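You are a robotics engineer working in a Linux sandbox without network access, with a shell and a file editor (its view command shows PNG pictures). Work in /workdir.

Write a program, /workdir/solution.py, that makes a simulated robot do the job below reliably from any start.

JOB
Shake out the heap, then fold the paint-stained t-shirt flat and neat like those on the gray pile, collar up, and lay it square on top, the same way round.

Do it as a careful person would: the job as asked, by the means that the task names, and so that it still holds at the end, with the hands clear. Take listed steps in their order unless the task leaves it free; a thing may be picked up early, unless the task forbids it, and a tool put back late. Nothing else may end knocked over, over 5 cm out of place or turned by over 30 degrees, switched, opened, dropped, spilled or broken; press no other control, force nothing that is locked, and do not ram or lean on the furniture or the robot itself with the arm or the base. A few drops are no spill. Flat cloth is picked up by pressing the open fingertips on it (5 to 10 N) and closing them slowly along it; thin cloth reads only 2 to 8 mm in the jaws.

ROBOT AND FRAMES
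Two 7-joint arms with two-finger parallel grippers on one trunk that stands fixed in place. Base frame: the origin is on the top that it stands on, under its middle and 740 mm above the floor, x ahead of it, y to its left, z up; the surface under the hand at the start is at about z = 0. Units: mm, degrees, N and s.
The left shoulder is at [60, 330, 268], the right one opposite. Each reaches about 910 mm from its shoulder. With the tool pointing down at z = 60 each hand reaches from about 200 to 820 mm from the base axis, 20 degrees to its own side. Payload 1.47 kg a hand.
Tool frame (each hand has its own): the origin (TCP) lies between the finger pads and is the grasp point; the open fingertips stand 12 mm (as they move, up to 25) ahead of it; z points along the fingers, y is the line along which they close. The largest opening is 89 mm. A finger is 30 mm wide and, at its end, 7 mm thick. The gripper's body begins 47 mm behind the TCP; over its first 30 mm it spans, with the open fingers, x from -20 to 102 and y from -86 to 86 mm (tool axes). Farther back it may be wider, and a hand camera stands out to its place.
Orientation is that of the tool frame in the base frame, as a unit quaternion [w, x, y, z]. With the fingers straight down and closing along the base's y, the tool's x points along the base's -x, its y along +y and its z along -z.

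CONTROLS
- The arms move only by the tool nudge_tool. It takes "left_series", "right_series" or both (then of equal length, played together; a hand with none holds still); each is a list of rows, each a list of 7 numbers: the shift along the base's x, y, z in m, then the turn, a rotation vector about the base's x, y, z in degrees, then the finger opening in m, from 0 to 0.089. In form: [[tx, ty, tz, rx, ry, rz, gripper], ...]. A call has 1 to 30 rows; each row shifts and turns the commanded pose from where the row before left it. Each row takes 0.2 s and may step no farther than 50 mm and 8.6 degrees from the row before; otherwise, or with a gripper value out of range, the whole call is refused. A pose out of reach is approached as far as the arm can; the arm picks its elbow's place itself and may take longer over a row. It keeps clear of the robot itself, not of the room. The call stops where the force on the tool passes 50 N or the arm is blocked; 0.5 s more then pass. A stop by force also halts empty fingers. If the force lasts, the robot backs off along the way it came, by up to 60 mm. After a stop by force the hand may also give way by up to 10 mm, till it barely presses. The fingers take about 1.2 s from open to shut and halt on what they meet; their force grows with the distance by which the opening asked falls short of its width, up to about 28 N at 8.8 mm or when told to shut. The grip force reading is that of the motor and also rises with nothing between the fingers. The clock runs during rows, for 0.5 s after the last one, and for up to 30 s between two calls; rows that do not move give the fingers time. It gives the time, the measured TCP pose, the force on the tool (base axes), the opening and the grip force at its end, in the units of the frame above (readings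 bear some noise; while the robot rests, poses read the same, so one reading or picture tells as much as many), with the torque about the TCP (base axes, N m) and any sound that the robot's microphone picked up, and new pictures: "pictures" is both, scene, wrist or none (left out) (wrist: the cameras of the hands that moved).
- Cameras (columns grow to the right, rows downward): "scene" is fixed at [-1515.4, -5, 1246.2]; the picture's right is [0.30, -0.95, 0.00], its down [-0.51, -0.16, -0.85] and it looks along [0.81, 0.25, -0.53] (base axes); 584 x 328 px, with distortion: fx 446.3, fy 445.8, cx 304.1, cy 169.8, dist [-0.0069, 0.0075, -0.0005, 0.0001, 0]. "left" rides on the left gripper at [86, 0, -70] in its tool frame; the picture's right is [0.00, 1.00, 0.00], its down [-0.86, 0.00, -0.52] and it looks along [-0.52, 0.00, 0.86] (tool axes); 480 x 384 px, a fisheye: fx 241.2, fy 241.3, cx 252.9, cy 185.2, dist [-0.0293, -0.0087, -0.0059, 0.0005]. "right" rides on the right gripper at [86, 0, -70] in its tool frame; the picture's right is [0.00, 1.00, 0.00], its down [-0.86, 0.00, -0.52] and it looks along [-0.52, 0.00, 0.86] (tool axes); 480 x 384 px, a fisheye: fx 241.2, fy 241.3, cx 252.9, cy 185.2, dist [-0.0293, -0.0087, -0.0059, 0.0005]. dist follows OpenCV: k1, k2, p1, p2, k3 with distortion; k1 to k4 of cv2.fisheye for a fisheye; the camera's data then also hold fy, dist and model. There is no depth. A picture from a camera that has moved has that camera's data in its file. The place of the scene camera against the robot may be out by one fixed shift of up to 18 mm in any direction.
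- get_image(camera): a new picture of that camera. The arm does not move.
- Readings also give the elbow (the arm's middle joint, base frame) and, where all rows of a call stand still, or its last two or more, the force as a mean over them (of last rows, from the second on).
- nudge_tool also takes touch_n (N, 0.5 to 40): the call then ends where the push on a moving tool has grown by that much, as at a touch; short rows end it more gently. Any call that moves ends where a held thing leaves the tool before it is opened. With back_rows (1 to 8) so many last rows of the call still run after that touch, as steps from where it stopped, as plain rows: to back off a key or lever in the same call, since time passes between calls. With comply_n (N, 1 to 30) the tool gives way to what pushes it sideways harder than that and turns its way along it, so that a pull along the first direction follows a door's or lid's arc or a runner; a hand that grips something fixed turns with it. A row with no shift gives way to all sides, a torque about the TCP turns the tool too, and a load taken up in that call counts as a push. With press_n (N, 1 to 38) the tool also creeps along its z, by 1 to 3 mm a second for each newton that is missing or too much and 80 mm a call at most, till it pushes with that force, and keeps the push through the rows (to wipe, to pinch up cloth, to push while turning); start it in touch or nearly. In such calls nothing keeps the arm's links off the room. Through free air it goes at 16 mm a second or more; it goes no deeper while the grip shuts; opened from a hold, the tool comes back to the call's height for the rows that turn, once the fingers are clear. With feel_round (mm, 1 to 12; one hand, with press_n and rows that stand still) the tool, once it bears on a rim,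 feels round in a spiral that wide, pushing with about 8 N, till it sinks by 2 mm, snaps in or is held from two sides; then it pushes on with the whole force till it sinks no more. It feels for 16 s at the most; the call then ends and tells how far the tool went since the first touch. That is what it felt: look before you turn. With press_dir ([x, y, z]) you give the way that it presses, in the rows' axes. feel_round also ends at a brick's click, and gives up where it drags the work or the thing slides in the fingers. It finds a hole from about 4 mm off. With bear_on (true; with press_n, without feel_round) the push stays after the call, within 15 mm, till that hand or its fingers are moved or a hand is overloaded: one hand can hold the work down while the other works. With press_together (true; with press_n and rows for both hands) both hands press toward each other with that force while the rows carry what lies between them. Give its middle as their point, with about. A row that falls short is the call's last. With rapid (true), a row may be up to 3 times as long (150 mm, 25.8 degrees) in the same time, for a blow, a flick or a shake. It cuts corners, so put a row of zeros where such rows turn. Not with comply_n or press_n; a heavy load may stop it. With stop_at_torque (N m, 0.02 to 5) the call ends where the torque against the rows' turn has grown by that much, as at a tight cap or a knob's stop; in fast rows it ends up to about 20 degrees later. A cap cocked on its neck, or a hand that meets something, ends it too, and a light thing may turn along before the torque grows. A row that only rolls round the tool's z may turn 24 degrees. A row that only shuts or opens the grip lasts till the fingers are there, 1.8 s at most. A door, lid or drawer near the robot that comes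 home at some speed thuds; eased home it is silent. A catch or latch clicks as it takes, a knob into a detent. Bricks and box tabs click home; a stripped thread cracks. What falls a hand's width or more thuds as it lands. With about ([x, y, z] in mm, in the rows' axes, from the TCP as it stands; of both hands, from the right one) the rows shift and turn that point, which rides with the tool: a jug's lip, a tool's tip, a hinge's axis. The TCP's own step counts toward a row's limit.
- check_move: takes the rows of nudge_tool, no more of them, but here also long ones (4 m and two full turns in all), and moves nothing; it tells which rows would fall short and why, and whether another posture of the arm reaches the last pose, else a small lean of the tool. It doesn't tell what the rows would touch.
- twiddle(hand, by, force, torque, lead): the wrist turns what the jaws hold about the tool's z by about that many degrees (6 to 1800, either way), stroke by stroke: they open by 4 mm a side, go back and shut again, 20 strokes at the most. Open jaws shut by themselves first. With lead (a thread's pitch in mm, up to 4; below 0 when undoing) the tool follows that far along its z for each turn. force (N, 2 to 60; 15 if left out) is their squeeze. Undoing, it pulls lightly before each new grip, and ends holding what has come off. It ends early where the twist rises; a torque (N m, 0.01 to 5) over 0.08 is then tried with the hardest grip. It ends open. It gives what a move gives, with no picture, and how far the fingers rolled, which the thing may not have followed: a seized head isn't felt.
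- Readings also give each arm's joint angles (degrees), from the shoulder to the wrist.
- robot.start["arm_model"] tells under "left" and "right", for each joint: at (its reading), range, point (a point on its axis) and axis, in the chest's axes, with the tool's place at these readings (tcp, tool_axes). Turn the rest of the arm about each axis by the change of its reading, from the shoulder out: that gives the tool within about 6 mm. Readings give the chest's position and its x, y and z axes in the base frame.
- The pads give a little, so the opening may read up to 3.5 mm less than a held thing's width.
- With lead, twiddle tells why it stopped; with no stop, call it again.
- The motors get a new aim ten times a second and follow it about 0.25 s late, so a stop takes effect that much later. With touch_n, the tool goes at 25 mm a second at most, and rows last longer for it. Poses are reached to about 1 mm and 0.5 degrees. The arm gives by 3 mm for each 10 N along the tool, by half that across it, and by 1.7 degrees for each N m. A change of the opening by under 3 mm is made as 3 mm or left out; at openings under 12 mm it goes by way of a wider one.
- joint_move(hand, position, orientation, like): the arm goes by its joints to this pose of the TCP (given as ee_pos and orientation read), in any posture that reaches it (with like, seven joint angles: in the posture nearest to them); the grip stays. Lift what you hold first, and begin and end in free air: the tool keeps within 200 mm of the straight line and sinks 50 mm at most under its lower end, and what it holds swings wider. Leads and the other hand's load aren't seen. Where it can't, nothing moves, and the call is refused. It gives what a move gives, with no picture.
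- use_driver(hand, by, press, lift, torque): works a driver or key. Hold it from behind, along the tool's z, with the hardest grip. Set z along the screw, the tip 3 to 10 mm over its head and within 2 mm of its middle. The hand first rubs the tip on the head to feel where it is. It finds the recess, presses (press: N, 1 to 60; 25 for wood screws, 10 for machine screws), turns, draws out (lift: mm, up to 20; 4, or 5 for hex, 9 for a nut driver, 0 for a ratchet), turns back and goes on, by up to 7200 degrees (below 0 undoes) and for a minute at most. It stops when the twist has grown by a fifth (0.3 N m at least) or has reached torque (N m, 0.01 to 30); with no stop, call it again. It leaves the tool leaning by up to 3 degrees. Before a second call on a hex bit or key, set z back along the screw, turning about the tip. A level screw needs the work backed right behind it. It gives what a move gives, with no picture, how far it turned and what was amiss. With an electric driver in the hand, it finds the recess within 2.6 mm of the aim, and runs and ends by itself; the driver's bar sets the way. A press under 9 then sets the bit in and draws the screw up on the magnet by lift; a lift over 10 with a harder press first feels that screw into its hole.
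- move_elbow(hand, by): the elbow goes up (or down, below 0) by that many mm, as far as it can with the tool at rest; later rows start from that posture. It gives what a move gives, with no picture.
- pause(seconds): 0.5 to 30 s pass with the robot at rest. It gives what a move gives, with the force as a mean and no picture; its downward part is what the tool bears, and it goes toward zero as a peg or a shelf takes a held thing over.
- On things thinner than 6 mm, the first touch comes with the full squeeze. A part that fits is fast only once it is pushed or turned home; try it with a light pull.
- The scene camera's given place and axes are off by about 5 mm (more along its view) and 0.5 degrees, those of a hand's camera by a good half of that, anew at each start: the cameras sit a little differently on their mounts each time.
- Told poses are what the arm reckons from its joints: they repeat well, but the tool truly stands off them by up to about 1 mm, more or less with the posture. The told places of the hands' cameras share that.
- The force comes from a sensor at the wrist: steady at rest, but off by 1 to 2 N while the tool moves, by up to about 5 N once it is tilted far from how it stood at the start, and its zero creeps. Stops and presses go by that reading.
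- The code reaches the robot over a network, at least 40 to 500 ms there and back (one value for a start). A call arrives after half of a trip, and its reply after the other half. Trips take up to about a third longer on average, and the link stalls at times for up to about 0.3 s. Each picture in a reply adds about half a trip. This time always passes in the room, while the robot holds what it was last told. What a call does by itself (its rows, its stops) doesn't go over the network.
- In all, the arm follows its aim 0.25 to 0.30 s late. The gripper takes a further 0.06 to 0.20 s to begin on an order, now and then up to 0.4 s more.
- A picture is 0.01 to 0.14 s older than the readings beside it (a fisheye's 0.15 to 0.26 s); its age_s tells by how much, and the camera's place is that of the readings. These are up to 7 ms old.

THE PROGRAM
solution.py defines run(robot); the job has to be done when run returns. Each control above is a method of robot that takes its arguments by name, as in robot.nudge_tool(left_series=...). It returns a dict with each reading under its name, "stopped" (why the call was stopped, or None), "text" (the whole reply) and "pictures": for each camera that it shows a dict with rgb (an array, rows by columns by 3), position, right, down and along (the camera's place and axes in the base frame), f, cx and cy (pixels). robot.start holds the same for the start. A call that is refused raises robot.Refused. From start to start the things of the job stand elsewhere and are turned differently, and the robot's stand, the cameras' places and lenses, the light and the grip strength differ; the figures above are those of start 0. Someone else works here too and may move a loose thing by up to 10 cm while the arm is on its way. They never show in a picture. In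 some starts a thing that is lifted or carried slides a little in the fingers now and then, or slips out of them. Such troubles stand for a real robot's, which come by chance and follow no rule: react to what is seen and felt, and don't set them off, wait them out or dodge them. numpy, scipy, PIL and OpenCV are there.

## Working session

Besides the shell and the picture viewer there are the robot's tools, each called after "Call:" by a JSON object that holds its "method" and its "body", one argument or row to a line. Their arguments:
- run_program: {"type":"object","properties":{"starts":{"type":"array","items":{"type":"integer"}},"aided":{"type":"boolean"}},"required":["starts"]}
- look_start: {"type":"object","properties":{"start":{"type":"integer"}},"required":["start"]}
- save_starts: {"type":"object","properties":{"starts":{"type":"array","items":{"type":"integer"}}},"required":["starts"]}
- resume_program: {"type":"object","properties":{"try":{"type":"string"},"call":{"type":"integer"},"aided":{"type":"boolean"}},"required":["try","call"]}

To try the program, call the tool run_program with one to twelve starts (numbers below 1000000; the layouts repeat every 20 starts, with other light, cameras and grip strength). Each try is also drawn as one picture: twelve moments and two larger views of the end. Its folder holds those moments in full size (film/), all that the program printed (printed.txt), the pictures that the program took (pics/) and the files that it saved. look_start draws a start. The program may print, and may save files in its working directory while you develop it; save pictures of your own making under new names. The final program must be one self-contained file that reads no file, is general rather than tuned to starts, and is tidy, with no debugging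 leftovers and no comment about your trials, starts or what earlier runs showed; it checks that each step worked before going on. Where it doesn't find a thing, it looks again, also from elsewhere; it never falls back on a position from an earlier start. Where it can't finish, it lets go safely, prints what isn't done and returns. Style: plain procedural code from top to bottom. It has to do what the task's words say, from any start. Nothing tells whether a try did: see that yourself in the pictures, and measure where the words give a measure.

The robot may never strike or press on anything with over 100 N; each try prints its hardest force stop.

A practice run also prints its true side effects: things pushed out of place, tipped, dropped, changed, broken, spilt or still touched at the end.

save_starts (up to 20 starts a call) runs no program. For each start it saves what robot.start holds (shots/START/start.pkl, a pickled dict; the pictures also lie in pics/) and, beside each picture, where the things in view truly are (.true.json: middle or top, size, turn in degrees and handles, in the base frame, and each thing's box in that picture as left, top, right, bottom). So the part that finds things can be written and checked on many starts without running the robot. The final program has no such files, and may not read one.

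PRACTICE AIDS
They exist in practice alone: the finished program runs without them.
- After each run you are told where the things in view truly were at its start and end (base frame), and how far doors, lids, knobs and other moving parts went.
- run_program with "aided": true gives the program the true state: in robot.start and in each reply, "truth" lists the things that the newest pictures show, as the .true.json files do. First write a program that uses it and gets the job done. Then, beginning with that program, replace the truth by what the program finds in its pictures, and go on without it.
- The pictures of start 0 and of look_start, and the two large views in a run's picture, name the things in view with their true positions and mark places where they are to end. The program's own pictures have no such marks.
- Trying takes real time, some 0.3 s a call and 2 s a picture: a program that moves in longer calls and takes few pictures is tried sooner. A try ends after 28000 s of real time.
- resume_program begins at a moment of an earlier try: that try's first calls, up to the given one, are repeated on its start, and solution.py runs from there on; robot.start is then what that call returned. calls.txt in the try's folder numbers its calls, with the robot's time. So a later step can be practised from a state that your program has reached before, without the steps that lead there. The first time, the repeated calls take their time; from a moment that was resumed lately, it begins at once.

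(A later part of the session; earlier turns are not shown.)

View /workdir/v/scenes.png

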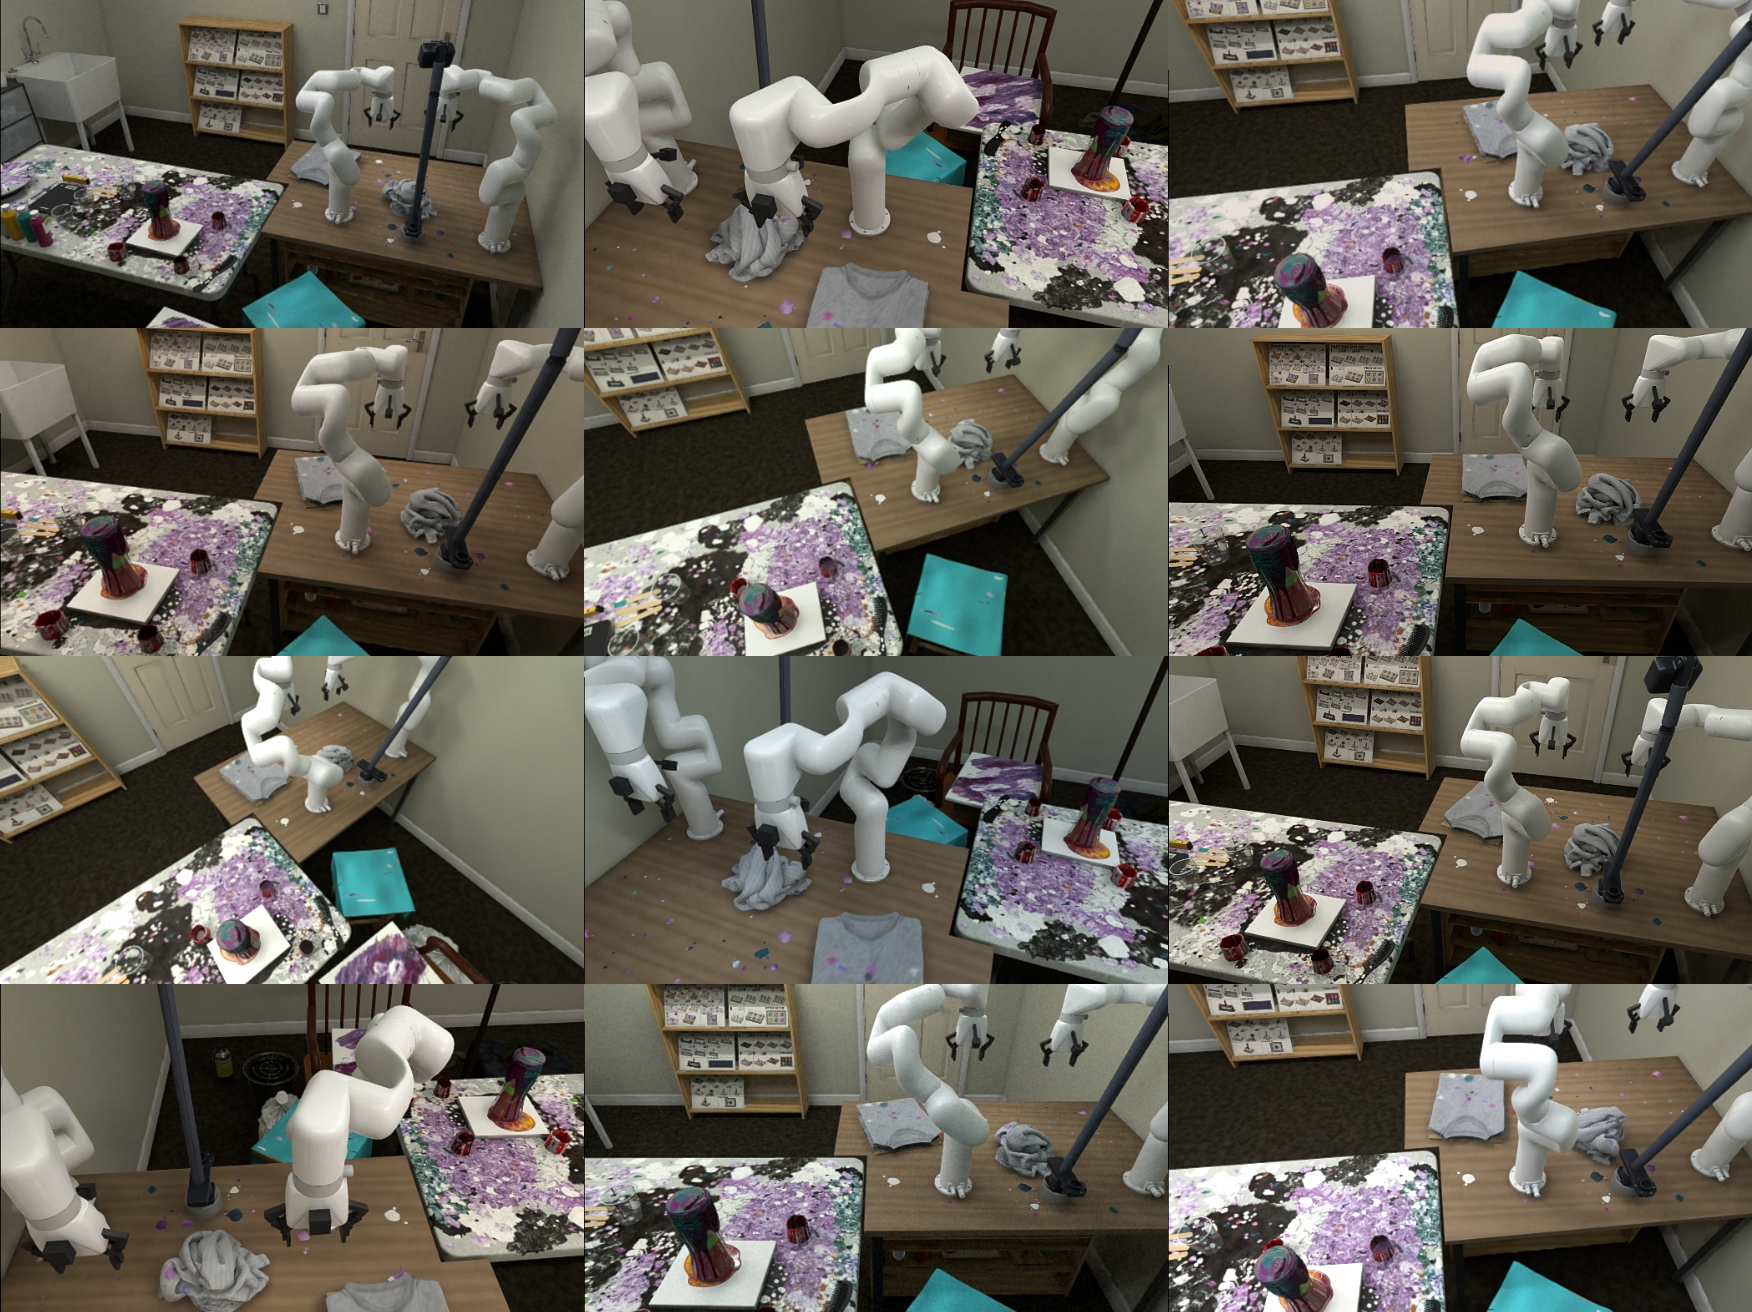

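View /workdir/v/lefts.png

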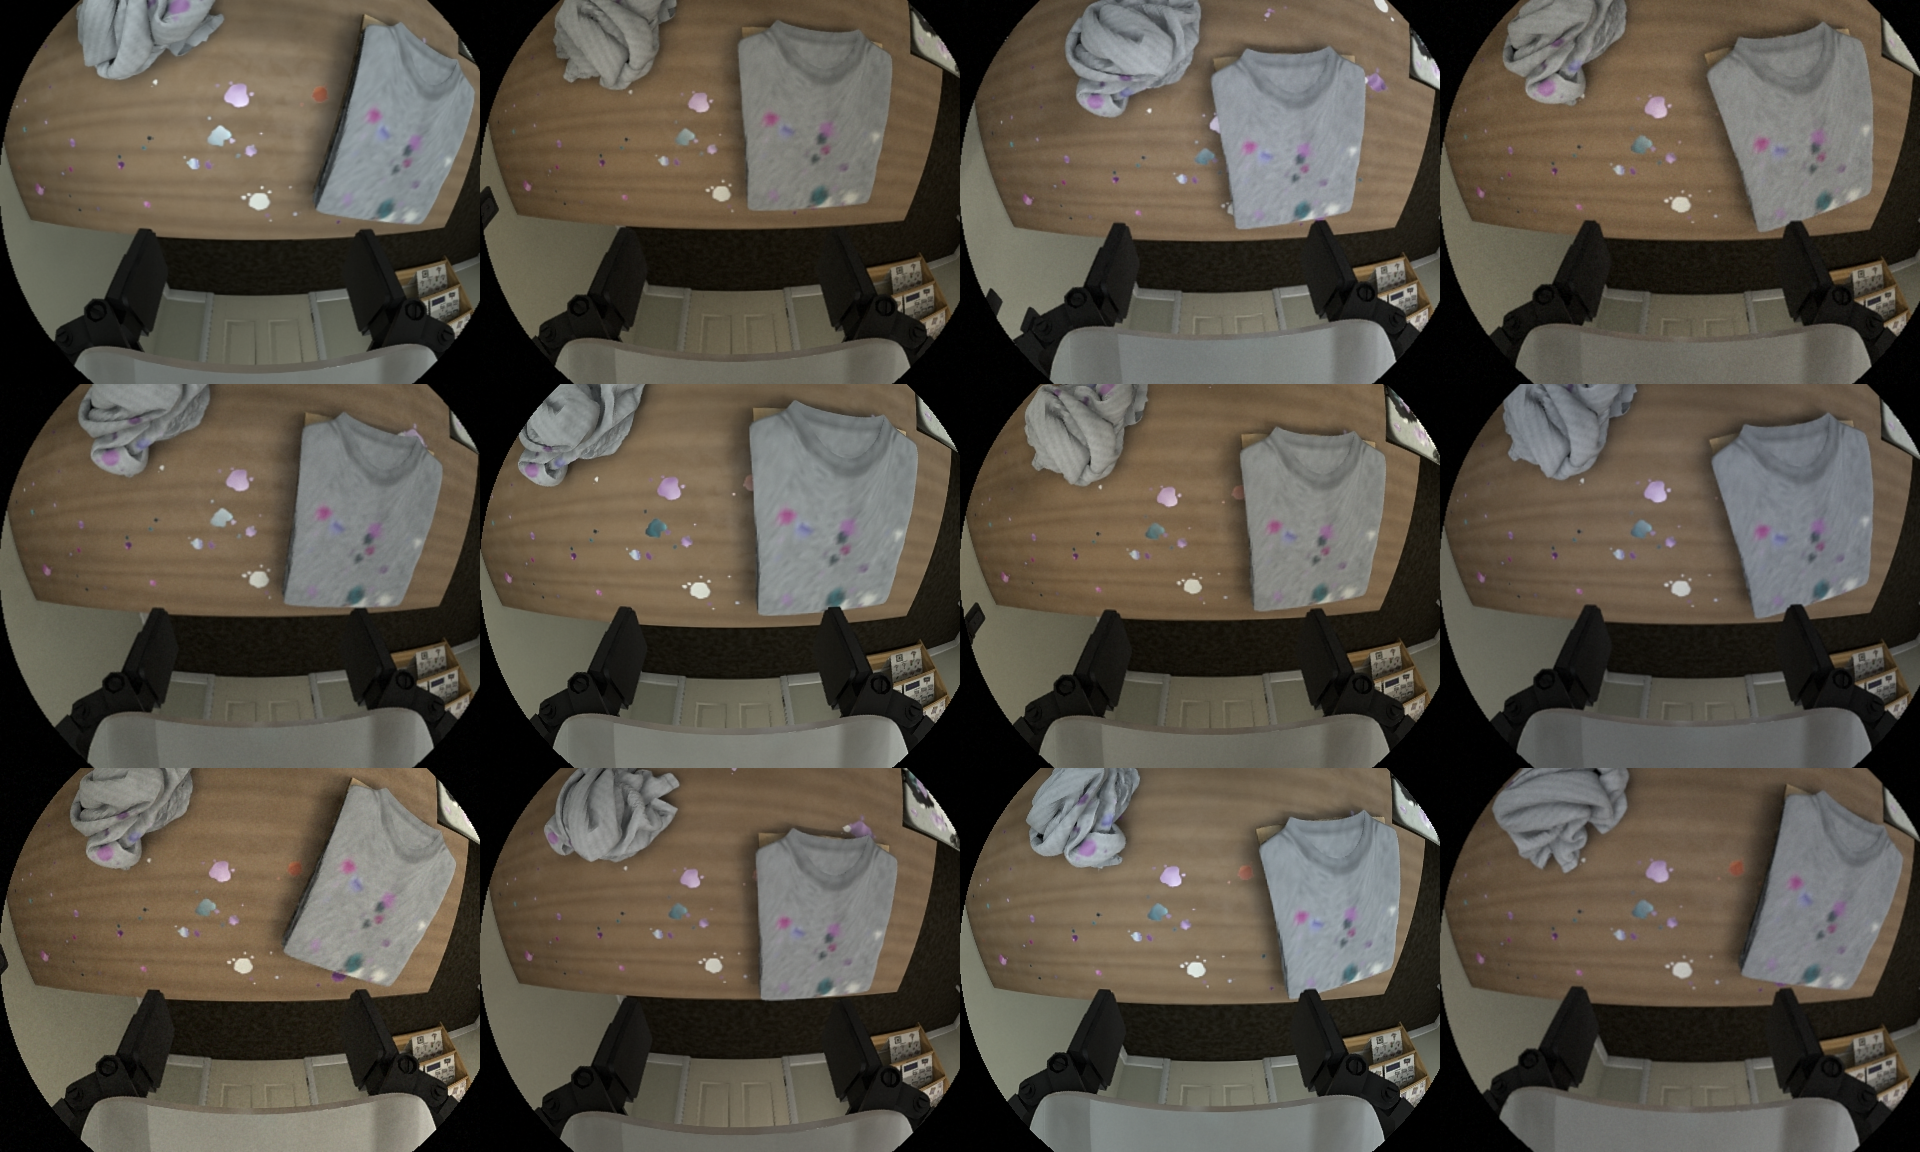

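```bash
cd /workdir; cat > vis.py <<'EOF'
import numpy as np, cv2, json, pickle
def project(cam, P):
    d = P - np.array(cam['position'], float)
    x = d @ np.array(cam['right']); y = d @ np.array(cam['down']); z = d @ np.array(cam['along'])
    k = cam.get('dist')
    if cam.get('model') == 'fisheye':
        r = np.hypot(x, y) + 1e-9
        th = np.arctan2(r, z)
        t2 = th*th
        td = th*(1+t2*(k[0]+t2*(k[1]+t2*(k[2]+t2*k[3]))))
        u = cam['f']*td*x/r+cam['cx']; v = cam['fy']*td*y/r+cam['cy']
        ok = th < 1.12
    else:
        zz = np.maximum(z,1e-3)
        a=x/zz;b=y/zz;r2=a*a+b*b
        s=1+k[0]*r2+k[1]*r2*r2+k[4]*r2**3
        u=cam['f']*(a*s+2*k[2]*a*b+k[3]*(r2+2*a*a))+cam['cx']
        v=cam['fy']*(b*s+k[2]*(r2+2*b*b)+2*k[3]*a*b)+cam['cy']
        ok=(z>0)&(r2<1.5)
    return u,v,ok
def ortho(cam, z=0, x0=-200,x1=900,y0=-800,y1=900,s=2.0):
    xs=np.arange(x1,x0,-s); ys=np.arange(y1,y0,-s)
    X,Y=np.meshgrid(xs,ys,indexing='ij')
    P=np.stack([X,Y,np.full_like(X,z)],-1)
    u,v,ok=project(cam,P)
    im=cv2.remap(cam['rgb'],u.astype(np.float32),v.astype(np.float32),cv2.INTER_LINEAR)
    im[~ok]=0
    return im
def grid(im,x0=-200,x1=900,y0=-800,y1=900,s=2.0,step=100):
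    im=im.copy()
    ov=im.copy()
    for x in range(int(np.ceil(x0/step))*step,int(x1)+1,step):
        r=int((x1-x)/s); cv2.line(ov,(0,r),(im.shape[1],r),(255,255,0),1); cv2.putText(im,str(x),(0,r-2),0,0.35,(255,255,0),1)
    for y in range(int(np.ceil(y0/step))*step,int(y1)+1,step):
        c=int((y1-y)/s); cv2.line(ov,(c,0),(c,im.shape[0]),(255,255,0),1); cv2.putText(im,str(y),(c+2,10),0,0.35,(255,255,0),1)
    return cv2.addWeighted(im,0.8,ov,0.2,0)
def load(p):
    c=json.load(open(p.replace('.png','.json')))
    c['rgb']=cv2.imread(p)[:,:,::-1].copy()
    return c
def save(p,im): cv2.imwrite(p,np.ascontiguousarray(im[:,:,::-1]) if im.ndim==3 else im)
EOF
python3 -c "
from vis import *
ims=[]
for i,c in ((1,'left'),(1,'right'),(4,'scene'),(0,'scene')):
    s=pickle.load(open(f'shots/{i}/start.pkl','rb'))
    ims.append(grid(ortho(s['pictures'][c],x0=-300),x0=-300))
save('v/o.png',np.vstack([np.hstack(ims[:2]),np.hstack(ims[2:])]))
s=pickle.load(open(f'shots/2/start.pkl','rb'))
k=dict(x0=180,x1=660,y0=130,y1=550,s=0.5)
save('v/p.png',grid(ortho(s['pictures']['left'],z=48,**k),step=50,**k))
"
```

```text
(no output)
```

View /workdir/v/o.png

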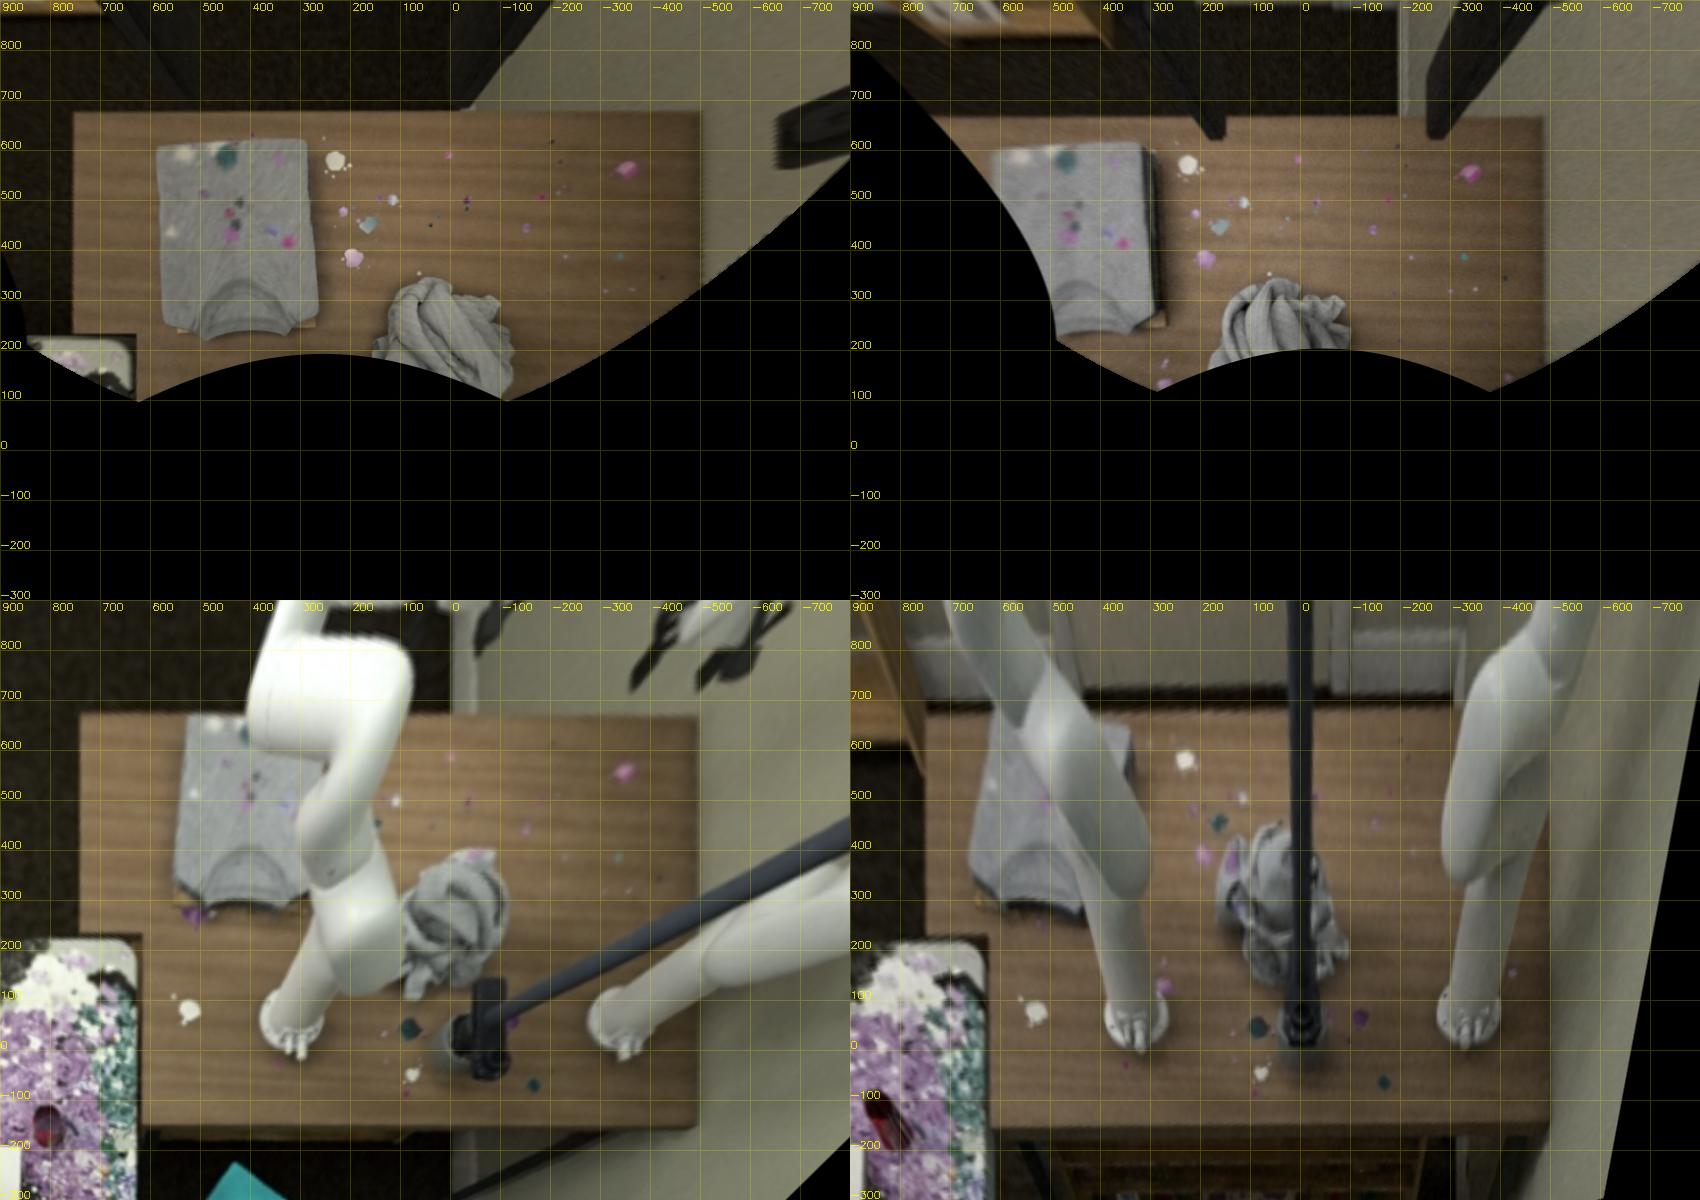

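View /workdir/v/p.png

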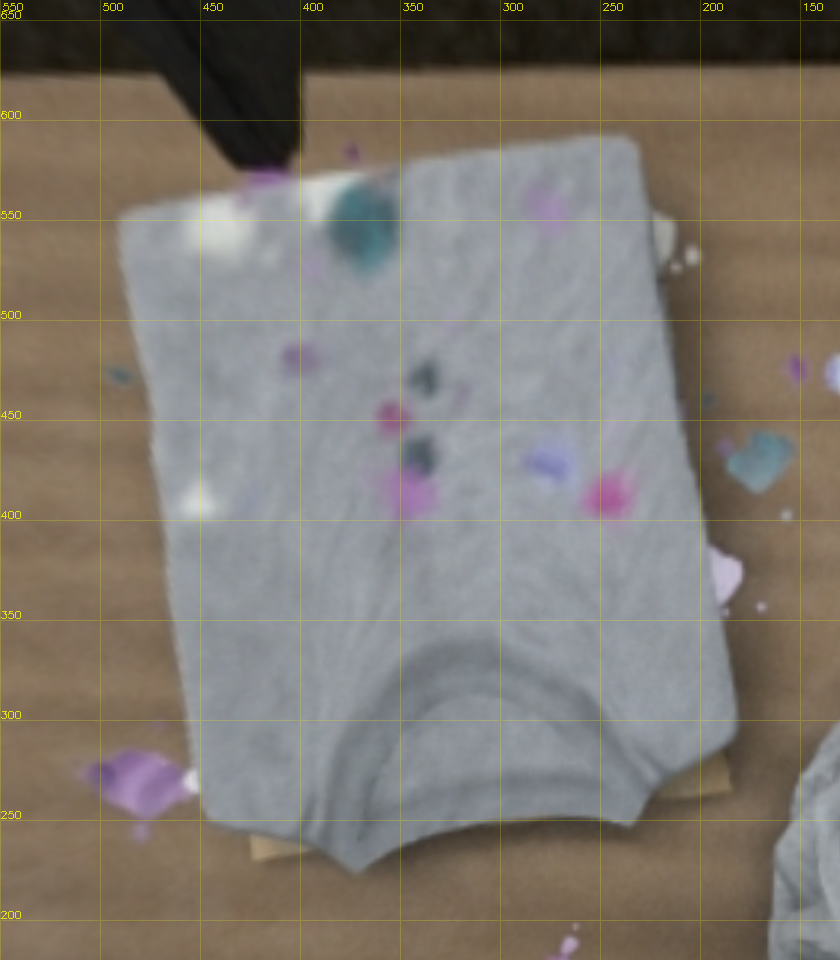

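```bash
cd /workdir; cat > lib.py <<'EOF'
import numpy as np, cv2, time, json
from scipy.spatial.transform import Rotation as Rot
S = {}
HANDS = ('left', 'right')
def note(r):
    S['r'] = r
    return r
def pos(h): return np.array(S['r'][h + '_ee_pos'], float)
def ori(h):
    w, x, y, z = S['r'][h + '_orientation']
    return Rot.from_quat([x, y, z, w])
def width(h): return S['r'][h + '_gripper_width']
def force(h): return np.array(S['r'][h + '_wrist_force'], float)
DOWN = Rot.from_quat([0, 1, 0, 0])
def down(yaw=0, pitch=0, roll=0):
    "pitch>0: fingers lean toward +x (before yaw); roll>0: fingers lean toward +y"
    return Rot.from_euler('z', yaw, degrees=True) * Rot.from_euler('y', -pitch, degrees=True) * Rot.from_euler('x', roll, degrees=True) * DOWN
def begin(robot, grips=None):
    S['robot'] = robot
    note(robot.start)
    S['grip'] = {h: (0.0 if width(h) < 20 else width(h) / 1000 if width(h) < 87 else 0.089) for h in HANDS}
    S['t0'] = time.time()
def status(tag=''):
    r = S['r']
    print(tag, 't=%.1f wall=%.0f' % (r['t'], time.time() - S['t0']), 'stop=', r.get('stopped'), *[
        '%s p=%s w=%.1f ff=%.1f F=%s' % (h[0], np.round(pos(h)).astype(int).tolist(), width(h), r[h + '_finger_force'], np.round(force(h), 1).tolist()) for h in HANDS], flush=True)
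def rows_for(paths, step=45, turn=8, hold=0):
    "paths: {hand: [(pos, rot or None), ...]} of equal length"
    cur = {h: (pos(h), ori(h)) for h in paths}
    rows = {h: [] for h in paths}
    for k in range(len(next(iter(paths.values())))):
        n = 1; d = {}
        for h in paths:
            p, R = paths[h][k]
            p = cur[h][0] if p is None else np.array(p, float)
            R = cur[h][1] if R is None else R
            dp = p - cur[h][0]; dr = (R * cur[h][1].inv()).as_rotvec(degrees=True)
            d[h] = (dp, dr); cur[h] = (p, R)
            n = max(n, int(np.ceil(np.linalg.norm(dp) / step)), int(np.ceil(np.linalg.norm(dr) / turn)))
        for h in paths:
            rows[h] += [list(d[h][0] / n / 1000) + list(d[h][1] / n) + [S['grip'][h]]] * n
    for h in paths:
        rows[h] += [[0] * 6 + [S['grip'][h]]] * hold
    return rows
def play(rows, pictures=None, **kw):
    n = len(next(iter(rows.values())))
    for i in range(0, n, 30):
        a = {h + '_series': [[float(v) for v in r] for r in rows[h][i:i + 30]] for h in rows}
        if pictures and i + 30 >= n: a['pictures'] = pictures
        r = note(S['robot'].nudge_tool(**a, **kw))
        if r['stopped']: break
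    return r
def go(left=None, right=None, step=45, turn=8, hold=0, **kw):
    paths = {h: (p if isinstance(p, list) else [p]) for h, p in (('left', left), ('right', right)) if p is not None}
    return play(rows_for(paths, step, turn, hold), **kw)
def go1(h, p, R=None, **kw): return go(**{h: (p, R)}, **kw)
def grip(hands, w, n=1, hold=0, **kw):
    hands = [hands] if isinstance(hands, str) else hands
    rows = {}
    for h in hands:
        w0 = S['grip'][h]
        rows[h] = [[0] * 6 + [w0 + (w / 1000 - w0) * (i + 1) / n] for i in range(n)] + [[0] * 6 + [w / 1000]] * hold
        for r in rows[h]: r[6] = min(0.089, max(0.0, r[6]))
        S['grip'][h] = w / 1000
    return play(rows, **kw)
def snap(cam):
    r = S['robot'].get_image(camera=cam)
    if 'truth' in r:
        for t in (r['truth']['things'] if isinstance(r['truth'], dict) else r['truth']):
            if 'paint' in t['name']: print('  truth', cam, {k: v for k, v in t.items() if k not in ('name', 'box')})
    return r['pictures'][cam]
EOF
cat > e.py <<'EOF'
def run(robot):
    begin(robot)
    print(robot.start.get('truth'))
    go(left=((400, 300, 450), down(0)), right=((330, -20, 450), down(0, -31))); status('look')
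    print(S['r']['text'])
    snap('right'); status()
    go1('right', (230, 40, 200), down(0)); status('above')
    snap('right')
    go1('right', (230, 40, 70), down(0), step=20); status('in')
    snap('right')
    grip('right', 0, 6, 3); status('closed')
    go1('right', (420, -50, 500), down(0)); status('up')
    snap('scene')
    go(right=((450, -100, 750), down(0,45)), left=((350, 400, 400), down(-90, 59))); status('up2')
    snap('scene'); snap('left'); snap('right')
    status()
EOF
cat lib.py e.py > solution.py
```

```text
(no output)
```

Call:
{"method": "run_program", "body": {
  "starts": [0],
  "aided": true
}}

```text
start 0: the program ran to its end; ended at 19 s after 13 calls; force stops 0; side effects: sh tee is still touched; picture: runs/003_start0/film.png
truly, at the start (base frame, mm): paint-stained t-shirt middle [230.0, 40.0, 40.0], its own corners (two of the hem, then the upper outer ends) [[167.0, -87.0, 2.0], [223.0, 41.0, 1.0], [291.0, -59.0, 2.0], [146.0, -16.0, 1.0]], the middle of its top edge [267.0, 177.0, 2.0], 13% lying open; folded gray t-shirt middle [423.0, 487.0, 38.0], turned 80.0 degrees; folded gray t-shirt middle [426.0, 490.0, 19.0], turned 79.0 degrees; shirt board middle [422.0, 491.0, 5.0], turned 80.0 degrees
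truly, at the end (base frame, mm): paint-stained t-shirt middle [493.0, -90.0, 555.0], its own corners (two of the hem, then the upper outer ends) [[508.0, -173.0, 472.0], [524.0, -90.0, 588.0], [579.0, -47.0, 460.0], [546.0, -138.0, 312.0]], the middle of its top edge [541.0, -29.0, 395.0], 8% lying open; folded gray t-shirt middle [423.0, 487.0, 38.0], turned 80.0 degrees; folded gray t-shirt middle [426.0, 490.0, 19.0], turned 79.0 degrees; shirt board middle [422.0, 491.0, 5.0], turned 80.0 degrees
0], [267.0, 177.0, 2.0]], 'top_z': 131.0, 'own_corners': [[167.0, -87.0, 2.0], [223.0, 41.0, 1.0], [291.0, -59.0, 2.0], [146.0, -16.0, 1.0]], 'lies_open': 0.13, 'neck': [267.0, 177.0, 2.0]}
in t=5.7 wall=17 stop= None l p=[400, 300, 450] w=88.8 ff=0.0 F=[0.0, -0.3, 0.0] r p=[230, 41, 70] w=88.8 ff=0.4 F=[0.5, 0.0, 1.6]
  truth right {'centre': [231.0, 40.0, 33.0], 'corners': [[132.0, 93.0, 5.0], [174.0, -93.0, 9.0], [341.0, 6.0, 15.0], [268.0, 177.0, 2.0]], 'top_z': 114.0, 'own_corners': [[168.0, -87.0, 2.0], [223.0, 39.0, 1.0], [291.0, -59.0, 2.0], [146.0, -16.0, 1.0]], 'lies_open': 0.13, 'neck': [268.0, 177.0, 2.0]}
closed t=11.0 wall=85 stop= None l p=[400, 300, 450] w=88.8 ff=0.1 F=[-0.1, -0.2, -0.3] r p=[230, 41, 70] w=12.4 ff=26.6 F=[0.0, 0.2, 1.2]
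up t=13.8 wall=124 stop= None l p=[400, 300, 450] w=88.8 ff=0.0 F=[0.0, -0.2, -0.3] r p=[421, -51, 499] w=12.0 ff=25.4 F=[0.5, 0.0, -1.8]
  truth scene {'centre': [442.0, -56.0, 344.0], 'corners': [[333.0, -37.0, 483.0], [450.0, -150.0, 282.0], [551.0, -18.0, 251.0], [491.0, 42.0, 141.0]], 'top_z': 545.0, 'own_corners': [[447.0, -132.0, 253.0], [460.0, -46.0, 361.0], [544.0, -39.0, 232.0], [466.0, -117.0, 109.0]], 'lies_open': 0.08, 'neck': [508.0, 6.0, 183.0]}
up2 t=18.9 wall=177 stop= None l p=[357, 385, 407] w=88.8 ff=0.0 F=[0.9, 1.0, -0.1] r p=[443, -90, 695] w=12.0 ff=25.8 F=[-0.9, -0.5, -1.1]
  truth scene {'centre': [493.0, -91.0, 556.0], 'corners': [[376.0, -72.0, 650.0], [502.0, -189.0, 493.0], [570.0, -145.0, 330.0], [519.0, 29.0, 376.0]], 'top_z': 741.0, 'own_corners': [[507.0, -175.0, 474.0], [524.0, -90.0, 589.0], [578.0, -50.0, 460.0], [543.0, -142.0, 312.0]], 'lies_open': 0.08, 'neck': [541.0, -32.0, 395.0]}
  truth left {'centre': [493.0, -91.0, 555.0], 'corners': [[374.0, -84.0, 643.0], [505.0, -186.0, 492.0], [572.0, -141.0, 329.0], [520.0, 30.0, 376.0]], 'top_z': 740.0, 'own_corners': [[509.0, -172.0, 472.0], [524.0, -90.0, 588.0], [578.0, -48.0, 460.0], [545.0, -140.0, 311.0]], 'lies_open': 0.08, 'neck': [542.0, -30.0, 396.0]}
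  truth right {'centre': [493.0, -90.0, 555.0], 'corners': [[373.0, -84.0, 643.0], [502.0, -187.0, 492.0], [573.0, -140.0, 330.0], [520.0, 32.0, 377.0]], 'top_z': 741.0, 'own_corners': [[507.0, -173.0, 472.0], [524.0, -90.0, 588.0], [579.0, -46.0, 460.0], [546.0, -138.0, 312.0]], 'lies_open': 0.08, 'neck': [543.0, -29.0, 396.0]}
 t=18.9 wall=186 stop= None l p=[357, 385, 407] w=88.8 ff=0.0 F=[0.9, 1.0, -0.1] r p=[443, -90, 695] w=12.0 ff=25.8 F=[-0.9, -0.5, -1.1]
```

```bash
cd /workdir; ls -R runs/003_start0 | head -60; cat runs/003_start0/calls.txt | cut -c1-250; cut -c1-300 runs/003_start0/printed.txt | head -40
cat > mont.py <<'EOF'
import sys, cv2, numpy as np, glob, os
def mont(files, out, cols=4, w=480, h=384):
    ims=[]
    for f in files:
        im=cv2.imread(f); s=min(w/im.shape[1],h/im.shape[0]); im=cv2.resize(im,None,fx=s,fy=s,interpolation=cv2.INTER_AREA if s<1 else cv2.INTER_CUBIC)
        c=np.zeros((h,w,3),np.uint8); c[:im.shape[0],:im.shape[1]]=im[:h,:w]
        cv2.putText(c,os.path.basename(f)[:-4],(2,h-6),0,0.5,(0,255,255),1); ims.append(c)
    while len(ims)%cols: ims.append(np.zeros((h,w,3),np.uint8))
    cv2.imwrite(out,np.vstack([np.hstack(ims[i:i+cols]) for i in range(0,len(ims),cols)]))
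if __name__=='__main__':
    fs=[f for f in sorted(glob.glob(sys.argv[1])) if not os.path.basename(f).startswith('000_')]
    a=[int(v) for v in sys.argv[2:]]
    mont(fs,'v/m.png',*a)
EOF
python3 mont.py 'runs/003_start0/pics/*.png'
```

```text
runs/003_start0:
calls.txt
film
film.png
pics
printed.txt
solution.py

runs/003_start0/film:
00_0s.png
01_6s.png
02_6s.png
03_11s.png
04_11s.png
05_14s.png
06_14s.png
07_19s.png
08_19s.png
09_19s.png
10_19s.png
11_19s.png

runs/003_start0/pics:
000_left.json
000_left.png
000_right.json
000_right.png
000_scene.json
000_scene.png
002_right.json
002_right.png
004_right.json
004_right.png
007_right.json
007_right.png
011_scene.json
011_scene.png
014_scene.json
014_scene.png
015_left.json
015_left.png
016_right.json
016_right.png
1 1.4 s nudge_tool
2 1.5 s get_image
3 3.5 s nudge_tool
4 3.6 s get_image
5 5.7 s nudge_tool
6 5.7 s get_image
7 11.0 s nudge_tool
8 13.8 s nudge_tool
9 13.8 s get_image
10 18.9 s nudge_tool
11 18.9 s get_image
12 19.1 s get_image
13 19.2 s get_image
[{'name': 'paint-stained t-shirt', 'centre': [230.0, 40.0, 40.0], 'corners': [[132.0, 93.0, 5.0], [173.0, -93.0, 9.0], [320.0, -35.0, 1.0], [267.0, 177.0, 2.0]], 'top_z': 131.0, 'own_corners': [[167.0, -87.0, 2.0], [223.0, 41.0, 1.0], [291.0, -59.0, 2.0], [146.0, -16.0, 1.0]], 'lies_open': 0.13, 'ne
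look t=1.4 wall=3 stop= None l p=[400, 300, 450] w=88.8 ff=0.1 F=[-0.2, -0.1, -0.1] r p=[330, -20, 450] w=88.8 ff=0.1 F=[-0.4, 0.1, -0.4]
t: 1.4
left_ee_pos: [399.7, 300.5, 450.1]
left_orientation: [0.002, 0.0, 1.0, -0.001]
left_wrist_force: [-0.2, -0.1, -0.1]
left_wrist_torque: [0.03, -0.02, 0.0]
left_gripper_width: 88.8
left_finger_force: 0.1
left_joint angles: [52.5, -27.4, -31.6, 100.8, -14.2, 102.4, -159.3]
left_elbow: [23.9, 421.9, 549.0]
right_ee_pos: [330.4, -20.1, 449.7]
right_orientation: [-0.264, -0.001, 0.965, 0.0]
right_wrist_force: [-0.4, 0.1, -0.4]
right_wrist_torque: [-0.02, 0.03, -0.02]
right_gripper_width: 88.8
right_finger_force: 0.1
right_joint angles: [34.4, 12.4, 2.2, 65.7, 21.3, 125.3, -134.7]
right_elbow: [153.0, -263.9, 543.0]
left joints allow a turn about the tool's z of: [70.0, -360.0]
right joints allow a turn about the tool's z of: [310.0, -40.0]
chest position: [0.1, 0.0, 268.1]
chest axes: [[1.0, 0.0, 0.0], [0.0, 1.0, 0.0], [0.0, 0.0, 1.0]]
  truth right {'centre': [230.0, 40.0, 40.0], 'corners': [[132.0, 93.0, 5.0], [173.0, -93.0, 9.0], [320.0, -35.0, 1.0], [267.0, 177.0, 2.0]], 'top_z': 131.0, 'own_corners': [[167.0, -87.0, 2.0], [223.0, 41.0, 1.0], [291.0, -59.0, 2.0], [146.0, -16.0, 1.0]], 'lies_open': 0.13, 'neck': [267.0, 177.0, 
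 t=1.4 wall=5 stop= None l p=[400, 300, 450] w=88.8 ff=0.1 F=[-0.2, -0.1, -0.1] r p=[330, -20, 450] w=88.8 ff=0.1 F=[-0.4, 0.1, -0.4]
above t=3.5 wall=7 stop= None l p=[400, 300, 450] w=88.8 ff=0.2 F=[0.0, 0.1, -0.1] r p=[230, 39, 200] w=88.8 ff=0.0 F=[-0.1, 0.3, -0.1]
  truth right {'centre': [230.0, 40.0, 40.0], 'corners': [[132.0, 93.0, 5.0], [173.0, -93.0, 9.0], [320.0, -35.0, 1.0], [267.0, 177.0, 2.0]], 'top_z': 131.0, 'own_corners': [[167.0, -87.0, 2.0], [223.0, 41.0, 1.0], [291.0, -59.0, 2.0], [146.0, -16.0, 1.0]], 'lies_open': 0.13, 'neck': [267.0, 177.0, 
in t=5.7 wall=17 stop= None l p=[400, 300, 450] w=88.8 ff=0.0 F=[0.0, -0.3, 0.0] r p=[230, 41, 70] w=88.8 ff=0.4 F=[0.5, 0.0, 1.6]
  truth right {'centre': [231.0, 40.0, 33.0], 'corners': [[132.0, 93.0, 5.0], [174.0, -93.0, 9.0], [341.0, 6.0, 15.0], [268.0, 177.0, 2.0]], 'top_z': 114.0, 'own_corners': [[168.0, -87.0, 2.0], [223.0, 39.0, 1.0], [291.0, -59.0, 2.0], [146.0, -16.0, 1.0]], 'lies_open': 0.13, 'neck': [268.0, 177.0, 2
closed t=11.0 wall=85 stop= None l p=[400, 300, 450] w=88.8 ff=0.1 F=[-0.1, -0.2, -0.3] r p=[230, 41, 70] w=12.4 ff=26.6 F=[0.0, 0.2, 1.2]
up t=13.8 wall=124 stop= None l p=[400, 300, 450] w=88.8 ff=0.0 F=[0.0, -0.2, -0.3] r p=[421, -51, 499] w=12.0 ff=25.4 F=[0.5, 0.0, -1.8]
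  truth scene {'centre': [442.0, -56.0, 344.0], 'corners': [[333.0, -37.0, 483.0], [450.0, -150.0, 282.0], [551.0, -18.0, 251.0], [491.0, 42.0, 141.0]], 'top_z': 545.0, 'own_corners': [[447.0, -132.0, 253.0], [460.0, -46.0, 361.0], [544.0, -39.0, 232.0], [466.0, -117.0, 109.0]], 'lies_open': 0.08, '
up2 t=18.9 wall=177 stop= None l p=[357, 385, 407] w=88.8 ff=0.0 F=[0.9, 1.0, -0.1] r p=[443, -90, 695] w=12.0 ff=25.8 F=[-0.9, -0.5, -1.1]
  truth scene {'centre': [493.0, -91.0, 556.0], 'corners': [[376.0, -72.0, 650.0], [502.0, -189.0, 493.0], [570.0, -145.0, 330.0], [519.0, 29.0, 376.0]], 'top_z': 741.0, 'own_corners': [[507.0, -175.0, 474.0], [524.0, -90.0, 589.0], [578.0, -50.0, 460.0], [543.0, -142.0, 312.0]], 'lies_open': 0.08, 
  truth left {'centre': [493.0, -91.0, 555.0], 'corners': [[374.0, -84.0, 643.0], [505.0, -186.0, 492.0], [572.0, -141.0, 329.0], [520.0, 30.0, 376.0]], 'top_z': 740.0, 'own_corners': [[509.0, -172.0, 472.0], [524.0, -90.0, 588.0], [578.0, -48.0, 460.0], [545.0, -140.0, 311.0]], 'lies_open': 0.08, '
  truth right {'centre': [493.0, -90.0, 555.0], 'corners': [[373.0, -84.0, 643.0], [502.0, -187.0, 492.0], [573.0, -140.0, 330.0], [520.0, 32.0, 377.0]], 'top_z': 741.0, 'own_corners': [[507.0, -173.0, 472.0], [524.0, -90.0, 588.0], [579.0, -46.0, 460.0], [546.0, -138.0, 312.0]], 'lies_open': 0.08, 
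 t=18.9 wall=186 stop= None l p=[357, 385, 407] w=88.8 ff=0.0 F=[0.9, 1.0, -0.1] r p=[443, -90, 695] w=12.0 ff=25.8 F=[-0.9, -0.5, -1.1]
```

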